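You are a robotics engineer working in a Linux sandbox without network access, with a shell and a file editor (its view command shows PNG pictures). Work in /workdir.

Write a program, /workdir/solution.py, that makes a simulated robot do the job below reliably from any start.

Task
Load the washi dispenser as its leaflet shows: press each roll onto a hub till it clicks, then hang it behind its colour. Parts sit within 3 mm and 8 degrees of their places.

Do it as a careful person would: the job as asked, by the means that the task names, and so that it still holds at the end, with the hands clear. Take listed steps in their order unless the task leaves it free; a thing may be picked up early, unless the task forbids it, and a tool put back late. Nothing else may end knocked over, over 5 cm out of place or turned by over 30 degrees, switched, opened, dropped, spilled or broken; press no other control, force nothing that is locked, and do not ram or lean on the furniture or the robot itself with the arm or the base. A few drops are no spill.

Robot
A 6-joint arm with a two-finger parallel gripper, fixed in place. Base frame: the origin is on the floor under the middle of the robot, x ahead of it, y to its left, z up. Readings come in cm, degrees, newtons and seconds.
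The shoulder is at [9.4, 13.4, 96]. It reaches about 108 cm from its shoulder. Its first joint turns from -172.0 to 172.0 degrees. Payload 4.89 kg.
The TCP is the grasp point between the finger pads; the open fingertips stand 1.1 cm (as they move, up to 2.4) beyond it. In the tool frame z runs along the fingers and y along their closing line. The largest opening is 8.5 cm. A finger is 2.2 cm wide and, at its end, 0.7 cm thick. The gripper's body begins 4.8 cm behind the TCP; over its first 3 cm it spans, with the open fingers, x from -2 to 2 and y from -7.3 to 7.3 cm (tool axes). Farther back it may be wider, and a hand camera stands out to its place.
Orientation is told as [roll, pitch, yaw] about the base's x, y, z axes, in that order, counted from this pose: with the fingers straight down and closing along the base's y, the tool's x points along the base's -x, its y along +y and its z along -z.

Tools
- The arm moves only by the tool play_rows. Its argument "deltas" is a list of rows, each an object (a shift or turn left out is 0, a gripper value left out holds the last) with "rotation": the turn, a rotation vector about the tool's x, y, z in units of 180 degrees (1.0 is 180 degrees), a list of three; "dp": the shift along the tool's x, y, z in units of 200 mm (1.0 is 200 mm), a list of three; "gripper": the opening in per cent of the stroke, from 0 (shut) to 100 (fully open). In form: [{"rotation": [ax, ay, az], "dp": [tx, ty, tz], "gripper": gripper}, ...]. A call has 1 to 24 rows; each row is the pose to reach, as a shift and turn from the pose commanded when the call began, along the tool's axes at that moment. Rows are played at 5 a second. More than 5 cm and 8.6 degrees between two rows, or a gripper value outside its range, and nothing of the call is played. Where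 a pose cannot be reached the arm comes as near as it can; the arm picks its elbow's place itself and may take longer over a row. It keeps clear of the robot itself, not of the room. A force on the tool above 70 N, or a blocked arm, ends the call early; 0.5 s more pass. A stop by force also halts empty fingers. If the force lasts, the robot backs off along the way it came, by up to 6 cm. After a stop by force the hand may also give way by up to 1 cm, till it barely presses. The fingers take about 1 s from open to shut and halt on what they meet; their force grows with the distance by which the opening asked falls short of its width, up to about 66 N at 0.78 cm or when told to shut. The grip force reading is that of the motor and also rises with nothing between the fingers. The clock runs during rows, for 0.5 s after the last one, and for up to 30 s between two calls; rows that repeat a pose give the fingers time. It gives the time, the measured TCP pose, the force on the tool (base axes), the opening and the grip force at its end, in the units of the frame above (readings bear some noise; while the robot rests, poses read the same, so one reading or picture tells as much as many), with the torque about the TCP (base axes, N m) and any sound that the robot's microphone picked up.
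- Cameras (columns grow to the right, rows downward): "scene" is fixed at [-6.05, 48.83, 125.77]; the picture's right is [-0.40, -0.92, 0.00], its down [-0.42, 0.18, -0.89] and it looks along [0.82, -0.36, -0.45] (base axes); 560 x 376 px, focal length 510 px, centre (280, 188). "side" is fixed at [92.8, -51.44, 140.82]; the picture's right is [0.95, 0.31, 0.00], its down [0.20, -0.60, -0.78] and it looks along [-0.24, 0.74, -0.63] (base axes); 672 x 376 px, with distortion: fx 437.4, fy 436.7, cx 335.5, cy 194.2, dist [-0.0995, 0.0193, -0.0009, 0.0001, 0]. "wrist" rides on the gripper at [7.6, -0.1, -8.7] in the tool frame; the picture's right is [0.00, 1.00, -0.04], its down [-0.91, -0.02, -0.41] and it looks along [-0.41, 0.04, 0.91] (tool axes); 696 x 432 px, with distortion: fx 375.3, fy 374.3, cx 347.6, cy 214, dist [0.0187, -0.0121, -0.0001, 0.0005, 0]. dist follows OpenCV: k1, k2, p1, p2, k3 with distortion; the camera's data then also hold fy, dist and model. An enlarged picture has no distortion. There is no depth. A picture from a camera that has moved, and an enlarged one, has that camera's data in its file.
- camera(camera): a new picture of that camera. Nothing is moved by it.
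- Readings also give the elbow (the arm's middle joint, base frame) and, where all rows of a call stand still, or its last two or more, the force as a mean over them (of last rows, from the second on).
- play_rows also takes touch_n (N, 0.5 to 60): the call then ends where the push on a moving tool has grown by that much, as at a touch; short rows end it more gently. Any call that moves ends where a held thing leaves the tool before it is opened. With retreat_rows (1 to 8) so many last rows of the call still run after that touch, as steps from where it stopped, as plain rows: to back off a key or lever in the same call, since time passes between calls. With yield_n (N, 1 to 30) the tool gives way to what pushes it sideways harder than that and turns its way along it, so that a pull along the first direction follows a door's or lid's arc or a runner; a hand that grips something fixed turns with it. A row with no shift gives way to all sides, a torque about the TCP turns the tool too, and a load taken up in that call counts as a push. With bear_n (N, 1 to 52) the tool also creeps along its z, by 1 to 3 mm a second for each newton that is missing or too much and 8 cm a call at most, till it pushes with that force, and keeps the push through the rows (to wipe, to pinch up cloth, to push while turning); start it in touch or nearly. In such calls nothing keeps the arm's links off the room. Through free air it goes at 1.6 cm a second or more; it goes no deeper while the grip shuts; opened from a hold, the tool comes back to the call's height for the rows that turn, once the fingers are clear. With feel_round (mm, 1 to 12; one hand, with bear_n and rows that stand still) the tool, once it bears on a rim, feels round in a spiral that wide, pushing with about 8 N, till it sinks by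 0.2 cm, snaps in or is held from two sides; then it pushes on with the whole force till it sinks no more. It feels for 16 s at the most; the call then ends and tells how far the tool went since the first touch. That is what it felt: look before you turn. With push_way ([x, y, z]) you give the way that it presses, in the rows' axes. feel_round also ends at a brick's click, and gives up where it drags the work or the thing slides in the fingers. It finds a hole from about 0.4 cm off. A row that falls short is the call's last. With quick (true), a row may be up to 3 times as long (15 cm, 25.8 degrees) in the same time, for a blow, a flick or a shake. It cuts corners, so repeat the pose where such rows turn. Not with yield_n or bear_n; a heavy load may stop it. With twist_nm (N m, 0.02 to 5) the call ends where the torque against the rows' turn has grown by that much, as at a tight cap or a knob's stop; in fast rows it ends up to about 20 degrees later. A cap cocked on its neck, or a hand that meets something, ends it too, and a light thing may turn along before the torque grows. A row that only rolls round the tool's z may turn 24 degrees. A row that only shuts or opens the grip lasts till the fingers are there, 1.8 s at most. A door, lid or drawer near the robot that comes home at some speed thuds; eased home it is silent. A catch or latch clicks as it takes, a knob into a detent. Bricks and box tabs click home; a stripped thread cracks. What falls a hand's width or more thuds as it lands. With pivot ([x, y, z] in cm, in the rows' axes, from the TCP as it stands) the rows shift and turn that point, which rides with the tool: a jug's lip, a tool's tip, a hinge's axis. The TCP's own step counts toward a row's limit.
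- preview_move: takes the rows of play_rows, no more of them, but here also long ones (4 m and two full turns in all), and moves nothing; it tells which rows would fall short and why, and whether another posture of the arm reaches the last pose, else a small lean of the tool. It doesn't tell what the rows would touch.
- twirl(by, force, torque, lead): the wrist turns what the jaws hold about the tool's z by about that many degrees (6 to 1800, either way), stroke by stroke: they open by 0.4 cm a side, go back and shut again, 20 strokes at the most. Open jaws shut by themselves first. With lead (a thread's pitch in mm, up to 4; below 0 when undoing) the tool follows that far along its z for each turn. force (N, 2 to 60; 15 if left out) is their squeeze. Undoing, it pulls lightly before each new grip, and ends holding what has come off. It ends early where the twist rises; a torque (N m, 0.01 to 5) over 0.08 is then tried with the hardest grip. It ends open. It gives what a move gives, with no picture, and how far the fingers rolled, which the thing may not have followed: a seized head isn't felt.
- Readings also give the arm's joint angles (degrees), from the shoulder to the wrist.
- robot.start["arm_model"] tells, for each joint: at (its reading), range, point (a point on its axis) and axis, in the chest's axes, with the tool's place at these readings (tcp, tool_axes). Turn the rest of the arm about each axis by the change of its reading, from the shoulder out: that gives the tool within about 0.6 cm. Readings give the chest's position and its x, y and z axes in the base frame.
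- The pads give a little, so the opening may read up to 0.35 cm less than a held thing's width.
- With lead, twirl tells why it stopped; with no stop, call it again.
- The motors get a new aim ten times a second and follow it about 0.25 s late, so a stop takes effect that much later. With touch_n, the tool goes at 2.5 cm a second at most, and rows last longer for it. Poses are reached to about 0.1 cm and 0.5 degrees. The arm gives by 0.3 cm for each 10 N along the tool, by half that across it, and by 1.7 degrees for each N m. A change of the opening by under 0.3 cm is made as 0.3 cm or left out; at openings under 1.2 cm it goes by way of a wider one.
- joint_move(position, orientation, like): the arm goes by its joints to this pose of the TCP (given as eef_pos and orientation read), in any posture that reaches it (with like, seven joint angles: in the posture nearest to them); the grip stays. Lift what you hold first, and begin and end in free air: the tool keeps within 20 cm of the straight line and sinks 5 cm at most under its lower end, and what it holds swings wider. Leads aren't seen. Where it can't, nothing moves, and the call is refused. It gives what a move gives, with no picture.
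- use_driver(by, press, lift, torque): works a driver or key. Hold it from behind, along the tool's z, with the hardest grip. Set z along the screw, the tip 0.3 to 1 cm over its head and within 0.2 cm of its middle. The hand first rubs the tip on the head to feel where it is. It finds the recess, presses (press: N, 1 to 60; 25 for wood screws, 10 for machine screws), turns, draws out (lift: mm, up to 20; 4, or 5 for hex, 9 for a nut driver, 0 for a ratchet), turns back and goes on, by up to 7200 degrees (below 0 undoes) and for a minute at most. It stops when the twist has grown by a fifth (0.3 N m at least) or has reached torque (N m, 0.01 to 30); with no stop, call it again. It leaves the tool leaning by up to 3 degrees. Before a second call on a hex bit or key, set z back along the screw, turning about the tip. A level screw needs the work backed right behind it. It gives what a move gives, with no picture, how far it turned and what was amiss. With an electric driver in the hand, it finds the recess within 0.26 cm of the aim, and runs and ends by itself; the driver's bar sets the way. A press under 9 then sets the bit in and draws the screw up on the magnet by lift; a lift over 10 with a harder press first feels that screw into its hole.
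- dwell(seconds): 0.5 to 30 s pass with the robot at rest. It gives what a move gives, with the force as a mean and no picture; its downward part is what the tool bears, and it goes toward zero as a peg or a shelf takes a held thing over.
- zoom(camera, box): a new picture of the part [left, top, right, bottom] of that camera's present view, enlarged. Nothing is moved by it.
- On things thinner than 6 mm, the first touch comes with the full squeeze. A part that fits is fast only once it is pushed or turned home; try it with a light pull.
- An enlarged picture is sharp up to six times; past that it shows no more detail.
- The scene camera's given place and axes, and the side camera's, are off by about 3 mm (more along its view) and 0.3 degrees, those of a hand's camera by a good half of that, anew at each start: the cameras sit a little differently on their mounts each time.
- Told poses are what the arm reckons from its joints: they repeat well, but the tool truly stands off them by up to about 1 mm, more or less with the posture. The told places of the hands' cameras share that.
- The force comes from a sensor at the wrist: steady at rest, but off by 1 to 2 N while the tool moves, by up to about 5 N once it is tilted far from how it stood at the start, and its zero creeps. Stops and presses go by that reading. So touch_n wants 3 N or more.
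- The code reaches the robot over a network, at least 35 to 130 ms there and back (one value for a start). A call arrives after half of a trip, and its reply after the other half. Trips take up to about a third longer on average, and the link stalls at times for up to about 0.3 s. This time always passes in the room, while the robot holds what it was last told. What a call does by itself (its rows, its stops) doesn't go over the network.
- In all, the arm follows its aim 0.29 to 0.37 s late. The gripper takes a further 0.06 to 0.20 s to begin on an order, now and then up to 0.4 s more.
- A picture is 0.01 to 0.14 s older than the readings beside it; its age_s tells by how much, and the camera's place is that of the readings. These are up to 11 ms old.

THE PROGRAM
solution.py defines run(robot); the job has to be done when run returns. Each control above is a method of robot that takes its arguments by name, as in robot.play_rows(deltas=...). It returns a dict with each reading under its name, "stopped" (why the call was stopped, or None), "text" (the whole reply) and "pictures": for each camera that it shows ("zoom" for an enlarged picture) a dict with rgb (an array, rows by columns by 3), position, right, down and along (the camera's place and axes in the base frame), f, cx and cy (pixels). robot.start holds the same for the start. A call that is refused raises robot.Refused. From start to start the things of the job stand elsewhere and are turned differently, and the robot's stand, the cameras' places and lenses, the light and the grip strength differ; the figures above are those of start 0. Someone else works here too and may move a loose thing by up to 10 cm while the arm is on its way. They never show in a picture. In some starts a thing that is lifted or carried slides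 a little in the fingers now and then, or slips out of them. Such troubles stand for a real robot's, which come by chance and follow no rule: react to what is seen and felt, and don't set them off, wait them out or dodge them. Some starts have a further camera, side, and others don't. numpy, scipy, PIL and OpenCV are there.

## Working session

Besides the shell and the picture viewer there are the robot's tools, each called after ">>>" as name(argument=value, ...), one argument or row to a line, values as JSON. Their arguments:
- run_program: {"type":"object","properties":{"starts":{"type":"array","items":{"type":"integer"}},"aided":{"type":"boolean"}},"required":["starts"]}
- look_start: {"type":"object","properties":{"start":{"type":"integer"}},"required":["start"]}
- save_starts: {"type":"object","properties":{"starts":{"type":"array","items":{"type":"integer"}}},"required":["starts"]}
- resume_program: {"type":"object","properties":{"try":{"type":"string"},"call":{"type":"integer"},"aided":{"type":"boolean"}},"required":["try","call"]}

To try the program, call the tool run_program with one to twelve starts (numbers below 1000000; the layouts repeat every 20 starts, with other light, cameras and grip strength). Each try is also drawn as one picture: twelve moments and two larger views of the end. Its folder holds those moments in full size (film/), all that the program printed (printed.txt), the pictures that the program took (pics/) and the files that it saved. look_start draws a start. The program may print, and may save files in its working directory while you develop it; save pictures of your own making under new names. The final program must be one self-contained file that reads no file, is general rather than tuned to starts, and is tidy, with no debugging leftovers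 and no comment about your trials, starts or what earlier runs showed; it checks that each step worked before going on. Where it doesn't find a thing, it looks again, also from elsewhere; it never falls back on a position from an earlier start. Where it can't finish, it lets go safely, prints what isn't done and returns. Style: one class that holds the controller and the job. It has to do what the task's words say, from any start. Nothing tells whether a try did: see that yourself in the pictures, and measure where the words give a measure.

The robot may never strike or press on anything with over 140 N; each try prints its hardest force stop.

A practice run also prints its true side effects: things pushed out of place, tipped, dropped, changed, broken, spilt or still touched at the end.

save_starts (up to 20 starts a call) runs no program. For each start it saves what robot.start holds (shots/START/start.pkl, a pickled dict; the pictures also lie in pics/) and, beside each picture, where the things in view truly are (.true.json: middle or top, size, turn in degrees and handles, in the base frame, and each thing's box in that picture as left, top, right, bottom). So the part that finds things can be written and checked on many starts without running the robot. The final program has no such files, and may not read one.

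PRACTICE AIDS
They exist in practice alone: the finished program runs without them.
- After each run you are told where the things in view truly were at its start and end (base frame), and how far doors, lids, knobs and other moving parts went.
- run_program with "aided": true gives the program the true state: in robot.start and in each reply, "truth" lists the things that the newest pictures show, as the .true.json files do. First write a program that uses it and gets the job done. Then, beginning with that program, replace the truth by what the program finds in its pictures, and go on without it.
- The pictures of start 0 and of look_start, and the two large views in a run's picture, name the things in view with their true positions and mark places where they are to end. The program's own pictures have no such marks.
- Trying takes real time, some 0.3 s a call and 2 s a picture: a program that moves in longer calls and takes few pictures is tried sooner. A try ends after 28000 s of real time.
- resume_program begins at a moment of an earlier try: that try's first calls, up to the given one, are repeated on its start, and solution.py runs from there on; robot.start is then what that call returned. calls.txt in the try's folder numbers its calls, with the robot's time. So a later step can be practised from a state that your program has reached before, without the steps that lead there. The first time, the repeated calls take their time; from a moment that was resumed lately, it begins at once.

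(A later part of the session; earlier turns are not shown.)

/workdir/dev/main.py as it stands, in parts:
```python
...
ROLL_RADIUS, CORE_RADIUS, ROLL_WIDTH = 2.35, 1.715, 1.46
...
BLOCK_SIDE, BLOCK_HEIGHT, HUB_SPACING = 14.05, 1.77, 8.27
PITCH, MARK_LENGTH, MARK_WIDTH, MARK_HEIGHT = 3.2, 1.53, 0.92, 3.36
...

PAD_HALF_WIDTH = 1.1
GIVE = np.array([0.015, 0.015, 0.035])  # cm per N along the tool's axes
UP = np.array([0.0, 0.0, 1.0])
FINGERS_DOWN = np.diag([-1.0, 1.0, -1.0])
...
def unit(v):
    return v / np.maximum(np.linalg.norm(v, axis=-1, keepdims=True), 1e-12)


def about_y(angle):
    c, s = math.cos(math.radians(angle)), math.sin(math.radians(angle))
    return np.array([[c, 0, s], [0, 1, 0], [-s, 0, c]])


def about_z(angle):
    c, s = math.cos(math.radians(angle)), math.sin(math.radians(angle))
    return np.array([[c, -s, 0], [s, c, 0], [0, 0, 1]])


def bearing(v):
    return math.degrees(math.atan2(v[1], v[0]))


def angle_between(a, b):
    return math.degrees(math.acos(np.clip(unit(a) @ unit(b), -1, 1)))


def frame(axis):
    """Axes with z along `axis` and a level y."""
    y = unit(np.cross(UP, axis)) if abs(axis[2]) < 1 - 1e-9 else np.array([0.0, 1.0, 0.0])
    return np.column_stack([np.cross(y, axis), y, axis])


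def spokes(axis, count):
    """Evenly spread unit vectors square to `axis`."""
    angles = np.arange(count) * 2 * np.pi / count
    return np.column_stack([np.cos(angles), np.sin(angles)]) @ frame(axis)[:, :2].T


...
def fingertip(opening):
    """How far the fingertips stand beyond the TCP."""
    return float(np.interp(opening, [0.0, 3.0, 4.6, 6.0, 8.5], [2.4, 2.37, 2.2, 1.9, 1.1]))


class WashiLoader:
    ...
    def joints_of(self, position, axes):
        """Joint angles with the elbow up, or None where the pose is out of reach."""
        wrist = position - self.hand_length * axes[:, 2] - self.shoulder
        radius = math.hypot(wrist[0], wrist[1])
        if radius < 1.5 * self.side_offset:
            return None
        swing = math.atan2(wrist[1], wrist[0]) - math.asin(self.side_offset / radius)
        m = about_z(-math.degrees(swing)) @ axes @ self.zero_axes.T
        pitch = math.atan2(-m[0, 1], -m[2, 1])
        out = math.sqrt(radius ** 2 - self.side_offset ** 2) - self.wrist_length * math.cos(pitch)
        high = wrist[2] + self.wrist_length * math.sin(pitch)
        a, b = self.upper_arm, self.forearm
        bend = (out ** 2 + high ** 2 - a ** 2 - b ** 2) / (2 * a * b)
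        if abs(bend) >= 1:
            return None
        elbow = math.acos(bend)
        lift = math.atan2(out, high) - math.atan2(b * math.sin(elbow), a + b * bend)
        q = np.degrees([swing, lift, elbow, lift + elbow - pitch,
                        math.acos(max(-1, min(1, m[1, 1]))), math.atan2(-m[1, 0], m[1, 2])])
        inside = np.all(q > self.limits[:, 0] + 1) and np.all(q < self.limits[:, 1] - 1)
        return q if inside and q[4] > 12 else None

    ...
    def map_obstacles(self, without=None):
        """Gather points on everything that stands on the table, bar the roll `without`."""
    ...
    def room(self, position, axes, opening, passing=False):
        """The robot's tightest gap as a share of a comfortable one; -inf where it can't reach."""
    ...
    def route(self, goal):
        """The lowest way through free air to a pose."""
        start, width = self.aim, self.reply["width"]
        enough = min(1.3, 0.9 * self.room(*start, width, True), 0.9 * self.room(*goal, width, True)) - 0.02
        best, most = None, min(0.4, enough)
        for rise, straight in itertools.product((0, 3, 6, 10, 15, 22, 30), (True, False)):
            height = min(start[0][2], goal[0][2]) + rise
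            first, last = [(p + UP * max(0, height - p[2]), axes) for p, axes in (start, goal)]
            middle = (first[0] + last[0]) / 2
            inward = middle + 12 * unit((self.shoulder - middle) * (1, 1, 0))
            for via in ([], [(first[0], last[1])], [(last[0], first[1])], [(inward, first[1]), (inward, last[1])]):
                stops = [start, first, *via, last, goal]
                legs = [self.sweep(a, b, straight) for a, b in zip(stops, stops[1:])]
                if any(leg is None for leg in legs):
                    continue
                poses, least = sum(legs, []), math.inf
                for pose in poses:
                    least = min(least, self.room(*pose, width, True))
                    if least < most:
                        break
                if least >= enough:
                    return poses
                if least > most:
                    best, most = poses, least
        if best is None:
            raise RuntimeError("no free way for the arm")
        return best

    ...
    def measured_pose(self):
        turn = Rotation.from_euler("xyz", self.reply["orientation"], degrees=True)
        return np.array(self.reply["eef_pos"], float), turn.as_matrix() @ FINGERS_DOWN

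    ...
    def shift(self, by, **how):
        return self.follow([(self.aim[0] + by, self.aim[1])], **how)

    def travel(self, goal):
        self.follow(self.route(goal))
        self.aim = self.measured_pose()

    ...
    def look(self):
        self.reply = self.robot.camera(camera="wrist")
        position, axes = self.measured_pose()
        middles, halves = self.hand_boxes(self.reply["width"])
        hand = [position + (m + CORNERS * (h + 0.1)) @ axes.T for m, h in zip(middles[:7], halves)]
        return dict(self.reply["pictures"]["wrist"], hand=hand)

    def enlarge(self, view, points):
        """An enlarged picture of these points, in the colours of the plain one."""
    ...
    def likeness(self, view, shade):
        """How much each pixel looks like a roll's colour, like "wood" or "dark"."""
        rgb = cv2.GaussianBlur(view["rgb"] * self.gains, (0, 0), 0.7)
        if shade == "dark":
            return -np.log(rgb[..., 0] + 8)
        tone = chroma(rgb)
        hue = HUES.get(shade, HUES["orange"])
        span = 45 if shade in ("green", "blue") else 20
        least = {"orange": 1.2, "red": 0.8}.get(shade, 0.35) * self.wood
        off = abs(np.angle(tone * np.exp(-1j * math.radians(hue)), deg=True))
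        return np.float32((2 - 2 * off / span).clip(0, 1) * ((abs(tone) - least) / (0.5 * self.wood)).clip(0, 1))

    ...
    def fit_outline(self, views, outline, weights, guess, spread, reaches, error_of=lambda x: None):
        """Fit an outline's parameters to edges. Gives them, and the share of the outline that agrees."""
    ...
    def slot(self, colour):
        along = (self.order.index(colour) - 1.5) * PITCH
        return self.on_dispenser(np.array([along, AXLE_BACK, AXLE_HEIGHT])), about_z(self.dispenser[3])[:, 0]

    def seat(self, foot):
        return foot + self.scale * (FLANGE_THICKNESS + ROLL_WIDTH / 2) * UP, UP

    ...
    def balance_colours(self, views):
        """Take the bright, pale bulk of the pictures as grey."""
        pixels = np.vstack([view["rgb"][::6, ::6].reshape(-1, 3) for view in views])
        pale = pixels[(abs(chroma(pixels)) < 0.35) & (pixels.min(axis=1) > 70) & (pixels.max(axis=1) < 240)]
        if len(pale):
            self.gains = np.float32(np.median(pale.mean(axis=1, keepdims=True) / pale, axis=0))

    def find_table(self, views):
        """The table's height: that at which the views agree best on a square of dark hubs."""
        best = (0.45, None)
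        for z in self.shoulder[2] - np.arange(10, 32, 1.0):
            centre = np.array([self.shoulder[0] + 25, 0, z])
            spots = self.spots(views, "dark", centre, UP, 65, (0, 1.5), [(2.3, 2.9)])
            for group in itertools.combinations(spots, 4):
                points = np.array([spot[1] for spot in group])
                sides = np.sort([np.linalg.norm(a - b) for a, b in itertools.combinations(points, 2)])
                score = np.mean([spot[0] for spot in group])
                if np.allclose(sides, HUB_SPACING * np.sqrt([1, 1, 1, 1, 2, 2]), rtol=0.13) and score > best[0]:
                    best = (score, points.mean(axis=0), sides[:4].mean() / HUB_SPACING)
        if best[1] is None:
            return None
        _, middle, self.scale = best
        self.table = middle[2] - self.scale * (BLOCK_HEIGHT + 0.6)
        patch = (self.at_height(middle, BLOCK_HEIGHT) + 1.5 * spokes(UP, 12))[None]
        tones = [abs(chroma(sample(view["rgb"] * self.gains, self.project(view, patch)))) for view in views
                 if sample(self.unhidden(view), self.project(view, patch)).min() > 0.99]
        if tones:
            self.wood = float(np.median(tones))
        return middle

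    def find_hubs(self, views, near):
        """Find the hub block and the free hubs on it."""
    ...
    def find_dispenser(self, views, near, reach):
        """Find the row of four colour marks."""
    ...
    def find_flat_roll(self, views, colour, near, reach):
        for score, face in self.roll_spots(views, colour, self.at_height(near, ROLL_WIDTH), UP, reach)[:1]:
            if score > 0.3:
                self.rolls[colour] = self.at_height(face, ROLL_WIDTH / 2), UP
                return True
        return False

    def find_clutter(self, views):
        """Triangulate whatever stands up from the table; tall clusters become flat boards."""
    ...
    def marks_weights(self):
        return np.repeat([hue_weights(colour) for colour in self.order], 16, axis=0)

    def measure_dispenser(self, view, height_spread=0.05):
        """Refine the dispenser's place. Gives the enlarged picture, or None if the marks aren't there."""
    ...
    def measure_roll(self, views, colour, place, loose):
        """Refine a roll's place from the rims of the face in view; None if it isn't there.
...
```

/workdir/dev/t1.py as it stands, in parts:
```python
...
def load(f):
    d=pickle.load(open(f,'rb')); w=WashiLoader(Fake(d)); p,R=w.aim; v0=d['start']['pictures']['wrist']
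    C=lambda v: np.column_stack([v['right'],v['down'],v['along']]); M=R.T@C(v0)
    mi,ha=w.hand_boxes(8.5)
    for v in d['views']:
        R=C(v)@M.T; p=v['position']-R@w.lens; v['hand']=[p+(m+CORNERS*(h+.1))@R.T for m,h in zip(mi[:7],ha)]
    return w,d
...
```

```bash
cd /workdir && cat dev/t1.py && cat dev/base.py && cat solution.py | head -120 && cat dev/mont.py
```

```text
import sys,glob,pickle,time; sys.path.insert(0,'dev')
from main import *
class Fake:
    def __init__(s,d): s.start=d['start']
def load(f):
    d=pickle.load(open(f,'rb')); w=WashiLoader(Fake(d)); p,R=w.aim; v0=d['start']['pictures']['wrist']
    C=lambda v: np.column_stack([v['right'],v['down'],v['along']]); M=R.T@C(v0)
    mi,ha=w.hand_boxes(8.5)
    for v in d['views']:
        R=C(v)@M.T; p=v['position']-R@w.lens; v['hand']=[p+(m+CORNERS*(h+.1))@R.T for m,h in zip(mi[:7],ha)]
    return w,d
if __name__=='__main__':
  for f in sorted(glob.glob('runs/*/survey.pkl'))[int(sys.argv[1])::int(sys.argv[2])]:
    w,d=load(f); V=d['views']; T={t['name']:t for t in d['truth']}; t0=time.time()
    w.balance_colours(V[:7]); m=w.find_table(V[:7]); t1=time.time()
    D=T['washi dispenser']
    if m is None: print(f,'NO TABLE'); continue
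    w.find_clutter(V); t2=time.time()
    ok=[w.find_hubs(V,m), w.find_dispenser(V,m,50)]+[w.find_flat_roll(V,c,w.dispenser,60) for c in HUES]
    hubs=np.array([t['centre'] for t in d['truth'] if t['name']=='tape hub'])
    print(f[14:16],all(ok),'tab %.2f s %.3f wood %.2f'%(w.table-D['foot_top_z'][0],w.scale-D['size'][0]/13.93,w.wood),'hubs',len(w.hubs),np.round(max(np.linalg.norm((hubs-h)[:,:2],axis=1).min() for h in w.hubs),1),
      'disp',(w.on_dispenser(np.array([0,4,2.7]))-D['centre']).round(1),round(w.dispenser[3]-D['yaw']),'rolls',[float(np.linalg.norm((w.rolls[c][0]-T[c+' washi roll']['centre'])[:2]).round(1)) for c in w.rolls],
      [(round(np.linalg.norm(b[1]-b[0])),round(b[2,2]-w.table)) for b in w.boards],'t %.0f %.0f %.0f'%(t1-t0,t2-t1,time.time()-t2))
    w.robot=None; pickle.dump((w,d['truth']),open('dev/w%s.pkl'%f[14:16],'wb'))
import numpy as np, cv2, pickle, time
from scipy.spatial.transform import Rotation as Rot
DOWN = np.diag([-1.0, 1.0, -1.0])
def Rz(a): return Rot.from_euler('z', a, degrees=True).as_matrix()
def Ry(a): return Rot.from_euler('y', a, degrees=True).as_matrix()
def Rx(a): return Rot.from_euler('x', a, degrees=True).as_matrix()
def pose(r): return np.array(r['eef_pos'], float), Rot.from_euler('xyz', r['orientation'], degrees=True).as_matrix() @ DOWN
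def rpy(R): return Rot.from_matrix(R @ DOWN).as_euler('xyz', degrees=True).tolist()
def proj(pic, P):
    d = np.atleast_2d(P) - pic['position']
    x = d @ pic['right'] / (d @ pic['along']); y = d @ pic['down'] / (d @ pic['along'])
    if 'dist' in pic and pic['dist'] is not None:
        k1,k2,p1,p2,k3 = pic['dist']; r2 = x*x+y*y; g = 1+k1*r2+k2*r2**2+k3*r2**3
        x, y = x*g+2*p1*x*y+p2*(r2+2*x*x), y*g+p1*(r2+2*y*y)+2*p2*x*y
    return np.c_[pic['cx']+pic['f']*x, pic['cy']+pic.get('fy',pic['f'])*y]
class B:
    def __init__(s, robot):
        s.r = robot; s.last = robot.start; s.p, s.R = pose(s.last); s.n=0
    def go(s, p, R=None, g=None, step=4.5, rstep=8, **kw):
        p = np.array(p, float); R = s.R if R is None else R
        while True:
            dp = s.R.T @ (p - s.p); rv = Rot.from_matrix(s.R.T @ R).as_rotvec(degrees=True)
            n = max(1, int(np.ceil(max(np.linalg.norm(dp)/step, np.linalg.norm(rv)/rstep))))
            m = min(n, 24)
            rows = [dict(dp=(dp*(i/n)/20).tolist(), rotation=(rv*(i/n)/180).tolist()) for i in range(1, m+1)]
            if g is not None:
                for r in rows: r['gripper'] = g/8.5*100
            s.last = s.r.play_rows(deltas=rows, **kw)
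            if s.last['stopped'] or kw:
                s.p, s.R = pose(s.last); return s.last
            s.p = s.p + s.R @ dp*(m/n); s.R = s.R @ Rot.from_rotvec(rv*m/n, degrees=True).as_matrix()
            if m == n: return s.last
    def jm(s, p, R, like=None):
        kw = {} if like is None else dict(like=list(like))
        s.last = s.r.joint_move(position=list(map(float,p)), orientation=rpy(R), **kw); s.p, s.R = np.array(p,float), R
        return s.last
    def save(s, pic, name):
        pickle.dump(pic, open(name+'.pkl','wb')); cv2.imwrite(name+'.png', pic['rgb'][:,:,::-1])
    def cam(s, c, name=None):
        pic = s.r.camera(camera=c)['pictures'][c]
        if name: s.save(pic, name)
        return pic
    def zoom(s, c, P, rad, name, pic=None):
        pic = pic or s.cam(c)
        u, v = proj(pic, P)[0]; d = (np.array(P)-pic['position']) @ pic['along']; h = pic['f']*rad/d
        H, W = pic['rgb'].shape[:2]; w = h*W/H
        box = [int(max(0,u-w)), int(max(0,v-h)), int(min(W,u+w)), int(min(H,v+h))]
        r = s.r.zoom(camera=c, box=box)
        z = r['pictures']['zoom']; s.save(z, name); return z
def things(r, name):
    return [t for t in r['truth'] if name in t['name']]
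import numpy as np, cv2, pickle, time
from scipy.spatial.transform import Rotation as Rot
DOWN = np.diag([-1.0, 1.0, -1.0])
def Rz(a): return Rot.from_euler('z', a, degrees=True).as_matrix()
def Ry(a): return Rot.from_euler('y', a, degrees=True).as_matrix()
def Rx(a): return Rot.from_euler('x', a, degrees=True).as_matrix()
def pose(r): return np.array(r['eef_pos'], float), Rot.from_euler('xyz', r['orientation'], degrees=True).as_matrix() @ DOWN
def rpy(R): return Rot.from_matrix(R @ DOWN).as_euler('xyz', degrees=True).tolist()
def proj(pic, P):
    d = np.atleast_2d(P) - pic['position']
    x = d @ pic['right'] / (d @ pic['along']); y = d @ pic['down'] / (d @ pic['along'])
    if 'dist' in pic and pic['dist'] is not None:
        k1,k2,p1,p2,k3 = pic['dist']; r2 = x*x+y*y; g = 1+k1*r2+k2*r2**2+k3*r2**3
        x, y = x*g+2*p1*x*y+p2*(r2+2*x*x), y*g+p1*(r2+2*y*y)+2*p2*x*y
    return np.c_[pic['cx']+pic['f']*x, pic['cy']+pic.get('fy',pic['f'])*y]
class B:
    def __init__(s, robot):
        s.r = robot; s.last = robot.start; s.p, s.R = pose(s.last); s.n=0
    def go(s, p, R=None, g=None, step=4.5, rstep=8, **kw):
        p = np.array(p, float); R = s.R if R is None else R
        while True:
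            dp = s.R.T @ (p - s.p); rv = Rot.from_matrix(s.R.T @ R).as_rotvec(degrees=True)
            n = max(1, int(np.ceil(max(np.linalg.norm(dp)/step, np.linalg.norm(rv)/rstep))))
            m = min(n, 24)
            rows = [dict(dp=(dp*(i/n)/20).tolist(), rotation=(rv*(i/n)/180).tolist()) for i in range(1, m+1)]
            if g is not None:
                for r in rows: r['gripper'] = g/8.5*100
            s.last = s.r.play_rows(deltas=rows, **kw)
            if s.last['stopped'] or kw:
                s.p, s.R = pose(s.last); return s.last
            s.p = s.p + s.R @ dp*(m/n); s.R = s.R @ Rot.from_rotvec(rv*m/n, degrees=True).as_matrix()
            if m == n: return s.last
    def jm(s, p, R, like=None):
        kw = {} if like is None else dict(like=list(like))
        s.last = s.r.joint_move(position=list(map(float,p)), orientation=rpy(R), **kw); s.p, s.R = np.array(p,float), R
        return s.last
    def save(s, pic, name):
        pickle.dump(pic, open(name+'.pkl','wb')); cv2.imwrite(name+'.png', pic['rgb'][:,:,::-1])
    def cam(s, c, name=None):
        pic = s.r.camera(camera=c)['pictures'][c]
        if name: s.save(pic, name)
        return pic
    def zoom(s, c, P, rad, name, pic=None):
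        pic = pic or s.cam(c)
        u, v = proj(pic, P)[0]; d = (np.array(P)-pic['position']) @ pic['along']; h = pic['f']*rad/d
        H, W = pic['rgb'].shape[:2]; w = h*W/H
        box = [int(max(0,u-w)), int(max(0,v-h)), int(min(W,u+w)), int(min(H,v+h))]
        r = s.r.zoom(camera=c, box=box)
        z = r['pictures']['zoom']; s.save(z, name); return z
def things(r, name):
    return [t for t in r['truth'] if name in t['name']]
def run(robot):
    b = B(robot)
    w = robot.start['pictures']['wrist']
    cp = b.R.T @ (w['position']-b.p); al = b.R.T @ w['along']
    tilt0 = np.degrees(np.arctan2(-al[0], al[2]))
    T = list(robot.start['truth']); views=[]
    def view(az, rad, tilt, z):
        R = Rz(az) @ Ry(tilt0-tilt) @ DOWN
        c = np.array([6+rad*np.cos(np.radians(az)), rad*np.sin(np.radians(az)), z])
        b.go(c - R@cp, R); b.go(b.p)
        r = robot.camera(camera='wrist'); views.append(r['pictures']['wrist']); T.extend(r['truth'])
    b.go([b.p[0], b.p[1], 115])
    a0 = np.degrees(np.arctan2(b.p[1], b.p[0]-6))
    for a in np.linspace(a0,-70,4)[1:]: b.go([6+50*np.cos(np.radians(a)), 50*np.sin(np.radians(a)), 115], Rz(a)@DOWN)
    for az in range(-70, 51, 20): view(az, 40, 18, 124)
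    D = [t for t in T if t['name']=='washi dispenser'][0]['centre']
    a0 = np.degrees(np.arctan2(D[1], D[0]-6))
    for da in range(36, -37, -12): view(a0+da, 60, 22, 124)
    U = {}
    for t in T: U[(t['name'],)+tuple(np.round(np.array(t['centre'])/3))] = t
    pickle.dump(dict(views=views, truth=list(U.values()), start=robot.start), open('survey.pkl','wb'))
import sys,cv2,numpy as np,os
out,nc=sys.argv[1],int(sys.argv[2])
ims=[]
for f in sys.argv[3:]:
    im=cv2.imread(f); c=np.zeros((440,700,3),np.uint8)
    s=min(1,440/im.shape[0],700/im.shape[1])
    if s<1: im=cv2.resize(im,None,fx=s,fy=s,interpolation=cv2.INTER_AREA)
    c[:im.shape[0],:im.shape[1]]=im[:440,:700]
    cv2.putText(c,os.path.basename(f)[:-4],(5,20),0,0.6,(0,255,255),2); ims.append(c)
while len(ims)%nc: ims.append(ims[0]*0)
M=np.vstack([np.hstack(ims[i:i+nc]) for i in range(0,len(ims),nc)])
sc=float(os.environ.get('SC',1))
if sc!=1: M=cv2.resize(M,None,fx=sc,fy=sc,interpolation=cv2.INTER_AREA)
cv2.imwrite(out,M)
```

View /workdir/start0/pics/000_scene.png

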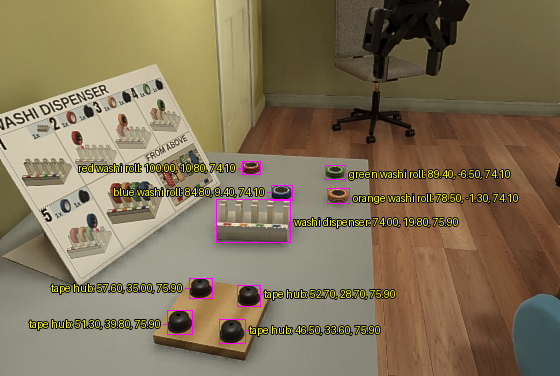

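```bash
cd /workdir && ls runs && ls runs/00[1-5]*/ | head -120 && ls dev/o1 dev/o2 | head -30
```

```text
002_start2
003_start2
005_start2
006_start20
006_start21
006_start22
006_start23
006_start24
006_start25
006_start26
006_start27
006_start28
006_start29
007_start30
007_start31
007_start32
007_start33
007_start34
007_start35
007_start36
007_start37
007_start38
007_start39
runs/002_start2/:
calls.txt
d_front.pkl
d_front.png
d_obl.pkl
d_obl.png
d_side.pkl
d_side.png
d_top.pkl
d_top.png
dz_front.pkl
dz_front.png
dz_obl.pkl
dz_obl.png
dz_side.pkl
dz_side.png
dz_top.pkl
dz_top.png
film
film.png
h_side.pkl
h_side.png
h_top.pkl
h_top.png
hz_scene.pkl
hz_scene.png
hz_side.pkl
hz_side.png
hz_top.pkl
hz_top.png
leaf.pkl
leaf.png
pics
printed.txt
r_top.pkl
r_top.png
rz.pkl
rz.png
solution.py

runs/003_start2/:
calls.txt
d_scene.pkl
d_scene.png
d_sidecam.pkl
d_sidecam.png
film
film.png
g_front.pkl
g_front.png
g_front_tip46.pkl
g_front_tip46.png
g_side.pkl
g_side.png
g_side_tip.pkl
g_side_tip.png
g_side_tip46.pkl
g_side_tip46.png
l0.pkl
l0.png
l1.pkl
l1.png
l2.pkl
l2.png
l3.pkl
l3.png
l4.pkl
l4.png
pics
printed.txt
side_arm.pkl
side_arm.png
solution.py
w46.pkl
w46.png

runs/005_start2/:
calls.txt
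film
film.png
held.pkl
held.png
hover.pkl
hover.png
pics
pressed.pkl
pressed.png
pressed_z.pkl
pressed_z.png
printed.txt
solution.py
touch.pkl
touch.png
dev/o1
dev/o2
```

```bash
cd /workdir && SC=0.8 python dev/mont.py dev/a.png 3 runs/002_start2/dz_front.png runs/002_start2/dz_obl.png runs/002_start2/dz_side.png runs/002_start2/dz_top.png runs/002_start2/hz_side.png runs/002_start2/rz.png runs/005_start2/held.png runs/005_start2/hover.png runs/005_start2/pressed_z.png; SC=0.8 python dev/mont.py dev/b.png 2 dev/l0r.png dev/l1r.png dev/l2r.png dev/l4r.png
```

```text
(no output)
```

View /workdir/dev/a.png

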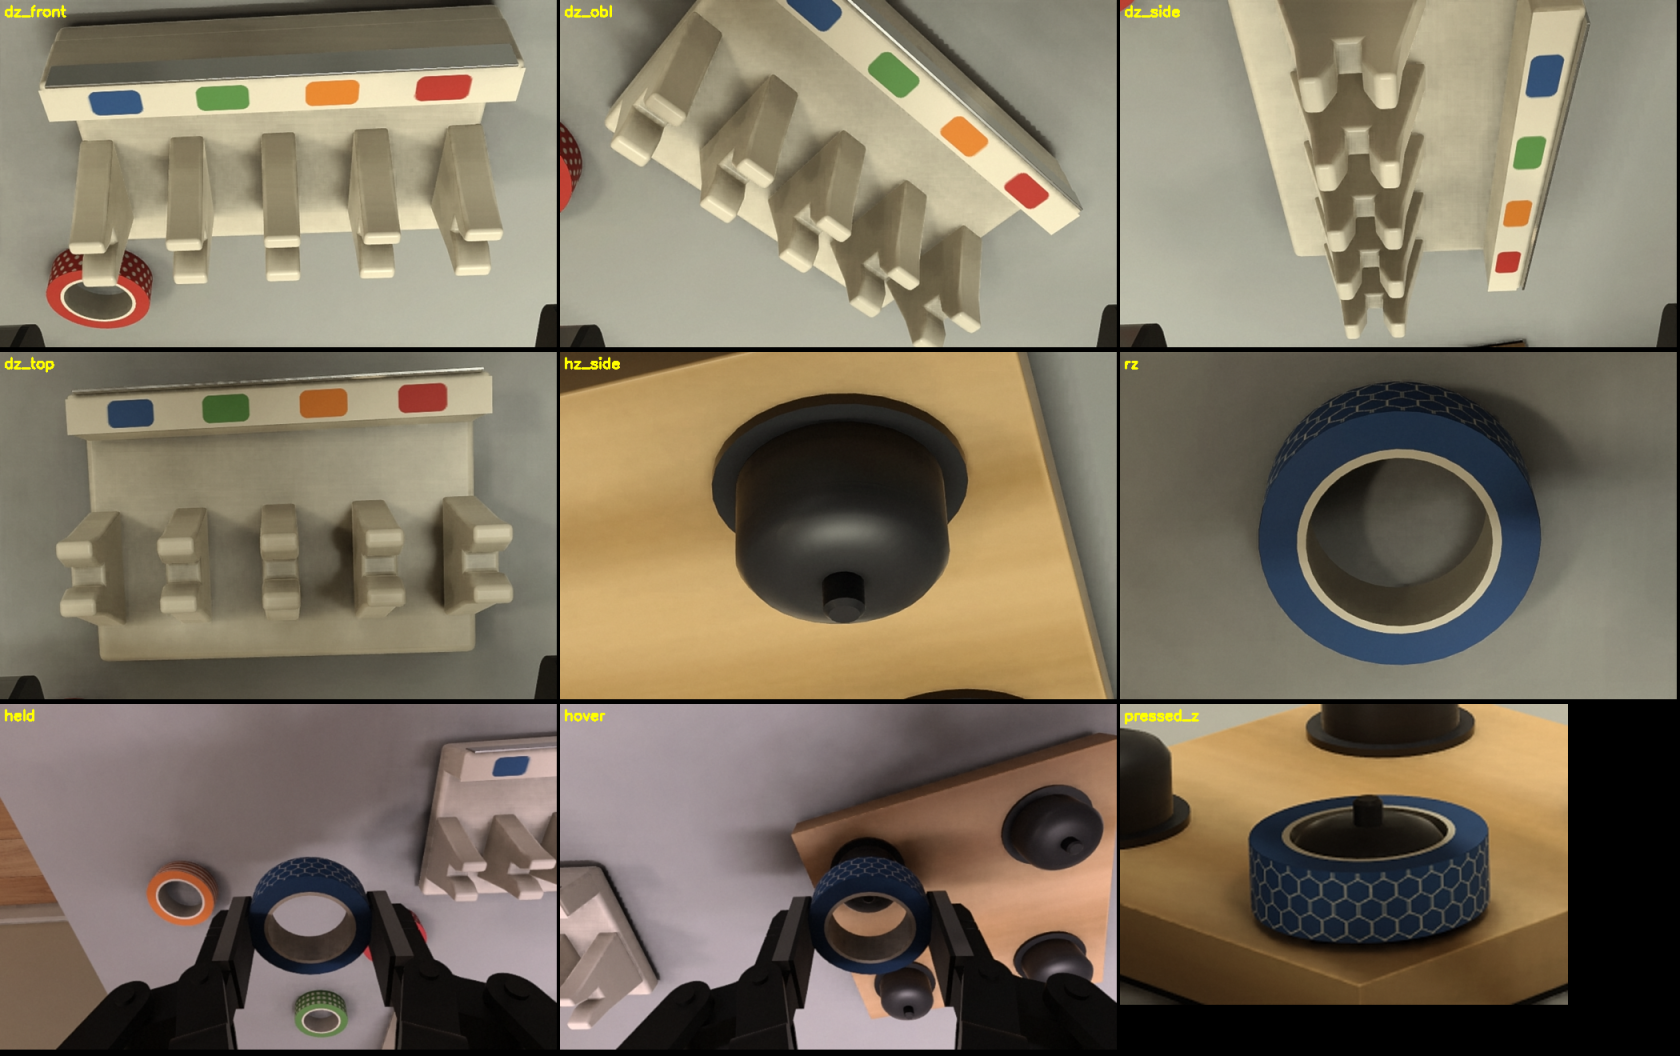

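View /workdir/dev/b.png

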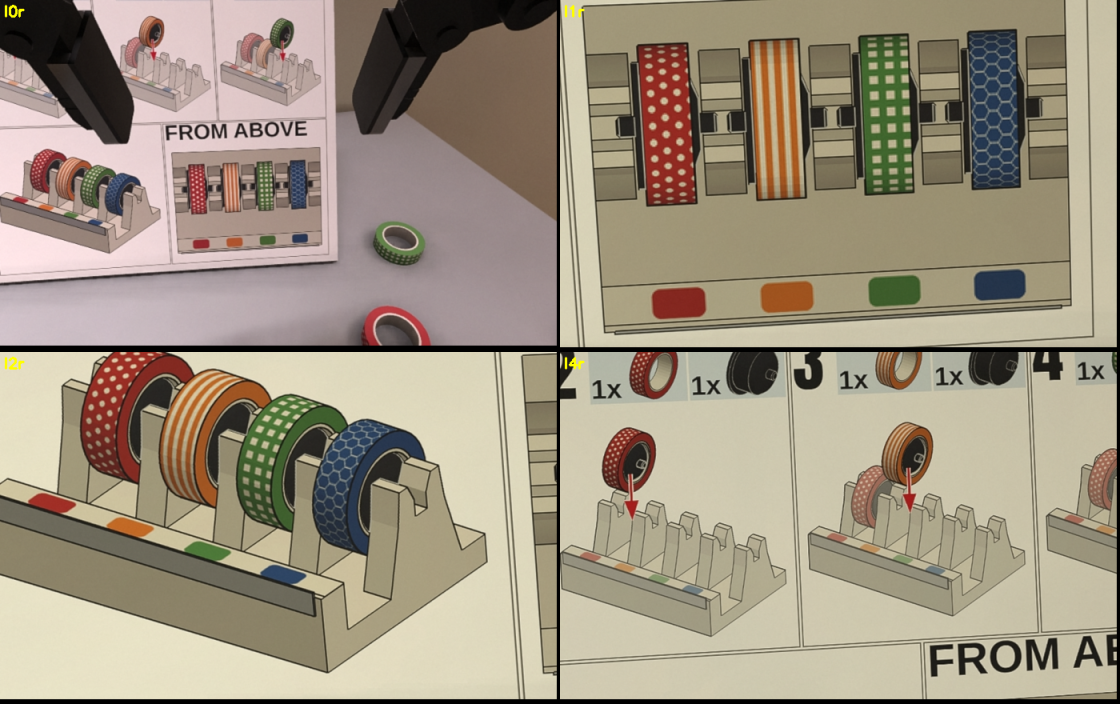

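```bash
cd /workdir && cp dev/main.py dev/main_half1.py && python - <<'EOF'
s=open('dev/main.py').read()
s=s.replace('''PAD_HALF_WIDTH = 1.1
''','''PAD_HALF_WIDTH = 1.1
SIGHT = 14.0  # a line of sight this far inward of the fingers' direction passes a held roll
''')
s=s.replace('''        if abs(bend) >= 1:
''','''        if abs(bend) > 0.97:
''')
s=s.replace('''return q if inside and q[4] > 12 else None''','''return q if inside and 15 < q[4] < 165 else None''')
s=s.replace('''            height = min(start[0][2], goal[0][2]) + rise
''','''            height = max(min(start[0][2], goal[0][2]), (self.table or 0) + 10.5) + rise
''')
s=s.replace('''        self.table = middle[2] - self.scale * (BLOCK_HEIGHT + 0.6)''','''        self.table = middle[2] - self.scale * BLOCK_HEIGHT''')
s=s.replace('''        """How much each pixel looks like a roll's colour, like "wood" or "dark"."""
        rgb = cv2.GaussianBlur(view["rgb"] * self.gains, (0, 0), 0.7)
        if shade == "dark":
            return -np.log(rgb[..., 0] + 8)''','''        """How much each pixel looks like a roll's colour, like "wood" or "dark"."""
        rgb = cv2.GaussianBlur(view["rgb"] * self.gains, (0, 0), 0.7)
        if shade == "dark":
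            return -np.log(rgb[..., 0] + 8)''')
s+='''
    def held_place(self):
        position, axes = self.measured_pose()
        return position + axes @ self.in_hand[0], axes @ self.in_hand[1]

    def enlarge_roll(self, view, place):
        centre, axis = place
        rim = centre + (self.scale * ROLL_RADIUS + 0.8) * spokes(axis, 12)
        return self.enlarge(view, np.vstack([rim + 0.8 * axis, rim - 0.8 * axis]))

    def measure_held(self, view):
        """See how the roll sits in the fingers now."""
        close = self.enlarge_roll(view, self.held_place())
        place = self.measure_roll([close], self.held, self.held_place(), loose=True)
        if place is None:
            raise RuntimeError("can't make out the roll in the fingers")
        position, axes = self.measured_pose()
        self.in_hand = (place[0] - position) @ axes, place[1] @ axes

    # ------------------------------------------------------------------ looking round

    def scan(self, headings, radius, tilt):
        """Pictures from an arc round the robot, high over everything on the table."""
        views = []
        for heading in sorted(headings, reverse=bool(bearing(self.aim[0] - self.shoulder) > np.mean(headings))):
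            axes = about_z(heading) @ about_y(self.lens_slant - tilt) @ FINGERS_DOWN
            self.travel((self.shoulder + about_z(heading) @ (radius, 0, 28) - axes @ self.lens, axes))
            views.append(self.look())
        return views

    def viewpoint(self, target, distance, tilt, heading):
        """A free pose from which the camera sees a point, as nearly as may be from the wished side."""
        changes = itertools.product(range(-180, 180, 15), range(-30, 51, 10), (0, 6, 12, 20))
        for swing, lean, back in sorted(changes, key=lambda c: abs(c[0]) / 3 + abs(c[1]) + 2 * c[2]):
            axes = about_z(heading + swing) @ about_y(SIGHT - tilt - lean) @ FINGERS_DOWN
            eye = target - (distance + back) * axes @ about_y(-SIGHT)[:, 2]
            position = eye - axes @ self.lens
            line = np.linspace(eye, target + 9 * unit(eye - target), 10)
            if self.room(position, axes, self.reply["width"], True) > 1.4 and self.obstacles.query(line)[0].min() > 2:
                return position, axes
        raise RuntimeError("no free place to look from")

    def look_at(self, target, distance=22.0, tilt=10.0, turn=0.0):
        self.map_obstacles()
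        self.travel(self.viewpoint(target, distance, tilt, bearing(target - self.shoulder) + turn))
        return self.look()

    def survey(self):
        """Find the table, the kit and whatever else stands about."""
        self.opening = 8.5
        self.shift(max(0, self.shoulder[2] + 19 - self.aim[0][2]) * UP)
        views = []
        for headings, radius in ((range(-70, 51, 20), 40), (range(-120, 121, 20), 48)):
            views += self.scan(headings, radius, 18)
            self.balance_colours(views)
            block = self.find_table(views)
            if block is None:
                continue
            middle = self.dispenser[:3] if self.find_dispenser(views, block, 50) else block
            views += self.scan(bearing(middle - self.shoulder) + np.arange(-36, 37, 12), radius + 18, 30)
            self.find_clutter(views)
            if self.find_hubs(views, block) and self.find_dispenser(views, block, 50) and self.calibrate():
                break
        else:
            raise RuntimeError("the hubs and the dispenser were not found")
        self.find_clutter(views)
        self.find_hubs(views, block)
        for colour in self.order:
            self.find_flat_roll(views, colour, self.dispenser, 60)
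        clutter, self.clutter = self.clutter, self.clutter[:0]
        self.map_obstacles()
        self.clutter = clutter[self.obstacles.query(clutter)[0] > 2.2]

    def calibrate(self):
        """From the marks seen from all round: the kit's size, the table's height and the camera's offsets."""
        views = []
        for distance, tilt, turn in ((30, 5, 0), (19, 30, -80), (28, 25, -150), (19, 30, 10), (20, 25, 100)):
            view = self.look_at(self.dispenser[:3], distance, tilt, turn)
            before = self.dispenser
            close = self.find_dispenser([view], before, 18) and self.measure_dispenser(view, 0.5)
            if np.linalg.norm((self.dispenser - before)[:2]) > 1.5:
                views = []
            if close:
                views.append(close)
        if len(views) < 3:
            return False
        guess = np.concatenate([self.dispenser, [self.scale], np.zeros(6)])
        spread = np.array([2, 2, 2, 10, 0.05] + [0.1] * 3 + [0.1] * 3)
        x, agreed = self.fit_outline(views, self.marks_outline, self.marks_weights(), guess, spread,
                                     (0.8, 0.5, 0.3, 0.15, 0.15), lambda x: x[5:])
        if agreed < 0.6:
            return False
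        self.dispenser, self.scale, self.lens_error = x[:4], x[4], x[5:]
        self.table = x[2] - self.scale * MARK_HEIGHT
        return True

    # ------------------------------------------------------------------ planning grasps

    def jaws(self):
        """The opening with which a roll is approached and left."""
        return 2 * ROLL_RADIUS * self.scale + 1.1

    def way_out(self, axes):
        return 3.5 * UP - 4.5 * axes[:, 2]

    def merit(self, pose):
        """How good a pose is for taking or leaving a roll: room first, then a short way there."""
        position, axes = pose
        least = 1.5
        for offset in [np.zeros(3), 4 * UP, *np.outer([0.2, 0.5, 1], self.way_out(axes)), 9 * UP]:
            least = min(least, self.room(position + offset, axes, self.jaws()))
            if least < 0:
                return least
        return least - abs(self.joints_of(*pose) - self.joints_of(*self.aim)).max() / 1500

    def grasp_pose(self, place, spin, lean):
        """The pads on the roll's rim, the fingers leaning off its axis with the camera on the upper side."""
        centre, axis = place
        axes = frame(-axis) @ about_z(spin) @ about_y(lean)
        radius = ROLL_RADIUS * self.scale
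        position = centre - (fingertip(2 * radius) - 1.3) * axes[:, 2]
        on_block = abs((centre - self.block[:3]) @ about_z(self.block[3]))[:2].max() < BLOCK_SIDE / 2 * self.scale
        lowest = centre[2] + 1.3 * axes[2, 2] - abs(axes[2, :2]) @ (PAD_HALF_WIDTH, radius + 0.7)
        lack = max(0, (self.block[2] if on_block else self.table) + 0.2 - lowest)
        return position + min(lack / max(axis[2], 0.1), 1.15) * axis, axes

    def placing_pose(self, in_hand, place, spin):
        (centre, axis), across = in_hand, np.array([0.0, 1.0, 0.0])
        across = unit(across - axis[1] * axis)
        axes = frame(place[1]) @ about_z(spin) @ np.array([np.cross(across, axis), across, axis])
        return place[0] - axes @ centre, axes

    def plan_placing(self, in_hand, place):
        """The best turn about the roll's axis for leaving it at a place, with its merit."""
        if place[1][2] > 0.7:
            options = [(spin, 0) for spin in range(0, 360, 10)]
        else:
            options = [(half + off, abs(off) / 80) for half in (0, 180) for off in (0, -8, 8, -16, 16)]
        return max((self.merit(self.placing_pose(in_hand, place, spin)) - cost, spin) for spin, cost in options)

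    def plan_grasp(self, place, goal, sided):
        """The best grasp that also lets the roll be left at `goal`, with its merit and the roll's axis.

        A roll that isn't `sided` may be left either way round.
        """
        best = (-math.inf, None, None)
        for side, lean in itertools.product((1, -1), (0, 10, 20, 30, 40, 50, 55, 60, 65, 70, 80, 90)):
            if side * place[1][2] < -0.5:
                continue
            poses = [self.grasp_pose((place[0], side * place[1]), spin, lean) for spin in range(0, 360, 10)]
            merits = [self.merit(pose) - abs(pose[1][2, 1]) for pose in poses]
            (position, axes), cost = poses[np.argmax(merits)], lean / 100 * goal[1][2]
            if max(merits) - cost > best[0]:
                axis = place[1] if sided else side * place[1]
                leaving, _ = self.plan_placing(((place[0] - position) @ axes, axis @ axes), goal)
                if min(max(merits), leaving) - cost > best[0] and min(max(merits), leaving) > 0.2:
                    best = (min(max(merits), leaving) - cost, (position, axes), axis)
        return best
'''
open('dev/main.py','w').write(s)
EOF
cat > dev/t2.py <<'EOF'
import sys,glob,pickle,time; sys.path.insert(0,'dev')
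from main import *
def world(n):
    w,T=pickle.load(open(f'dev/w{n}.pkl','rb'))
    D=[t for t in T if t['name']=='washi dispenser'][0]
    dz=D['foot_top_z'][0]-w.table; w.table+=dz; w.dispenser[2]+=dz; w.block[2]+=dz; w.hubs=[h+dz*UP for h in w.hubs]
    w.rolls={c:(p+dz*UP,a) for c,(p,a) in w.rolls.items()}
    cl,w.clutter=w.clutter,w.clutter[:0]; w.map_obstacles(); w.clutter=cl[w.obstacles.query(cl)[0]>2.2]
    w.reply=dict(width=5.8); w.aim=(np.array([60,0,110.]),FINGERS_DOWN)
    return w,T
if __name__=='__main__':
  for n in range(20+int(sys.argv[1]),40,int(sys.argv[2])):
    w,T=world(n); out=[]; t0=time.time(); nr=0
    def go(p):
        global nr
        try: r=w.route(p); nr=max(nr,len(r))
        except RuntimeError as e: out.append('NOROUTE')
        w.aim=p
    for c in w.order:
        w.map_obstacles(c)
        sc=[w.plan_grasp(w.seat(h),w.slot(c),True)[0] for h in w.hubs]; i=int(np.argmax(sc)); foot=w.hubs[i]
        m1,pose,ax=w.plan_grasp(w.rolls[c],w.seat(foot),False)
        if pose is None: out.append(c+' NOGRASP'); continue
        w.map_obstacles(); go((pose[0]+w.way_out(pose[1]),pose[1]))
        w.held=c; w.in_hand=((w.rolls[c][0]-pose[0])@pose[1],ax@pose[1]); w.map_obstacles(); w.aim=(pose[0]+5*UP,pose[1])
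        _,spin=w.plan_placing(w.in_hand,w.seat(foot)); p=w.placing_pose(w.in_hand,w.seat(foot),spin); go((p[0]-12*p[1][:,2],p[1]))
        w.held=None; w.hubs.pop(i); w.rolls[c]=w.seat(foot); w.clicked.add(c); w.map_obstacles(c)
        m2,pose2,ax=w.plan_grasp(w.rolls[c],w.slot(c),True)
        if pose2 is None: out.append(c+' NOHANG'); w.rolls[c]=w.slot(c); continue
        w.map_obstacles(); go((pose2[0]+w.way_out(pose2[1]),pose2[1]))
        w.held=c; w.in_hand=((w.rolls[c][0]-pose2[0])@pose2[1],ax@pose2[1]); w.map_obstacles(); w.aim=(pose2[0]+5*UP,pose2[1])
        _,spin=w.plan_placing(w.in_hand,w.slot(c)); p=w.placing_pose(w.in_hand,w.slot(c),spin); go((p[0]+6*UP,p[1]))
        w.held=None; w.rolls[c]=w.slot(c)
        out.append('%.1f/%d %.1f/%d/%d'%(m1,round(angle_between(-UP,pose[1][:,2])),m2,round(angle_between(-UP,pose2[1][:,2])),spin))
    print(n,' | '.join(out),'route',nr,'t %.0f'%(time.time()-t0),flush=True)
EOF
export OMP_NUM_THREADS=1; (python dev/t2.py 0 2 > dev/o1 2>&1 & python dev/t2.py 1 2 > dev/o2 2>&1; wait); sort dev/o1 dev/o2
```

```text
20 1.3/10 1.2/65/172 | 1.5/0 1.2/65/172 | 1.5/0 1.2/65/172 | 1.5/0 1.2/65/172 route 33 t 14
21 1.5/0 1.2/65/172 | 1.5/0 1.2/65/172 | 1.5/0 1.2/65/172 | 1.5/0 1.2/65/172 route 139 t 13
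22 1.5/0 1.2/65/172 | 1.5/0 1.3/65/180 | 1.5/0 1.2/65/172 | 1.4/0 1.2/65/180 route 140 t 14
23 1.1/30 1.1/65/172 | 1.5/0 1.2/65/172 | 1.4/10 0.9/70/172 | blue NOHANG route 50 t 13
24 1.5/0 1.1/65/172 | 1.5/0 1.2/65/172 | 1.4/10 1.2/65/172 | 1.5/0 1.2/60/172 route 57 t 15
25 1.5/0 1.1/65/172 | 1.4/10 1.2/65/172 | 1.5/0 1.2/65/172 | 1.4/10 1.2/65/172 route 49 t 14
26 1.5/0 1.2/65/172 | 1.5/0 1.2/65/172 | 1.4/10 1.2/65/172 | 1.5/0 1.2/65/172 route 28 t 14
27 1.5/0 1.2/65/172 | 1.5/0 1.2/65/172 | 1.4/10 1.2/65/172 | 1.5/0 0.3/65/180 route 45 t 15
28 1.5/0 1.2/65/172 | 1.5/0 1.2/65/172 | 1.5/0 1.2/65/172 | 1.5/0 1.2/65/172 route 53 t 16
29 1.5/0 1.2/65/172 | 1.5/0 1.2/65/172 | 1.5/0 1.2/65/172 | 1.5/0 1.2/65/172 route 47 t 16
30 1.5/0 1.2/65/172 | 1.5/0 1.2/65/172 | 1.5/0 1.2/65/172 | 1.5/0 1.2/65/172 route 38 t 18
31 1.2/20 1.0/65/164 | 1.5/0 1.0/65/164 | 1.5/0 0.8/70/164 | blue NOHANG route 49 t 15
32 1.5/0 1.2/65/172 | 1.5/0 1.2/65/172 | 1.4/0 1.2/65/172 | 1.5/0 1.2/65/172 route 135 t 14
33 1.5/0 1.2/65/172 | 1.5/0 1.2/65/172 | 1.3/10 1.2/65/172 | 1.2/20 1.2/60/172 route 33 t 15
34 1.5/0 1.1/65/172 | 1.4/10 1.1/65/172 | green NOHANG | blue NOHANG route 25 t 16
35 1.5/0 1.2/65/172 | 1.5/0 1.2/65/172 | 1.5/0 1.2/65/172 | 1.5/0 1.2/65/172 route 48 t 16
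36 1.3/10 1.1/65/172 | 1.5/0 1.2/65/172 | 1.5/0 1.2/65/172 | 1.5/0 1.2/60/172 route 62 t 16
37 1.5/0 1.1/65/172 | 1.5/0 1.2/65/172 | 1.5/0 1.2/65/172 | 1.5/0 1.2/65/172 route 38 t 16
38 1.5/0 1.2/65/172 | 1.5/0 1.2/65/172 | 1.5/0 1.2/65/172 | 1.4/0 1.2/65/172 route 27 t 16
39 1.5/0 1.1/65/172 | 1.5/0 1.1/65/172 | 1.5/0 1.1/65/172 | 1.5/0 0.9/70/172 route 38 t 16
```

```bash
cd /workdir && cat > dev/t3.py <<'EOF'
import sys; sys.path.insert(0,'dev')
from t2 import *
ims=[]
for n in (23,27,31,34):
    w,T=world(n); w.map_obstacles()
    im=np.full((440,700,3),255,np.uint8)
    P=(w.obstacles.data-w.dispenser[:3])@about_z(w.dispenser[3])
    for p in P[np.argsort(P[:,2])]:
        h=(p[2]+3.4)/30
        cv2.circle(im,(int(300+p[0]*7),int(240-p[1]*7)),2,(int(255*(1-h)),60,int(255*h)),-1)
    sh=(w.shoulder-w.dispenser[:3])@about_z(w.dispenser[3]); cv2.line(im,(300,240),(int(300+sh[0]*7),int(240-sh[1]*7)),(0,160,0),1)
    cv2.putText(im,str(n),(5,20),0,0.7,(0,0,0),2)
    sc=cv2.resize(cv2.imread(glob.glob(f'shots/{n-20}/pics/*scene.png')[0]),(700,440))
    ims.append(np.hstack([im,sc]))
cv2.imwrite('dev/a.png',cv2.resize(np.vstack(ims),None,fx=0.85,fy=0.85,interpolation=cv2.INTER_AREA))
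EOF
python dev/t3.py
```

```text
(no output)
```

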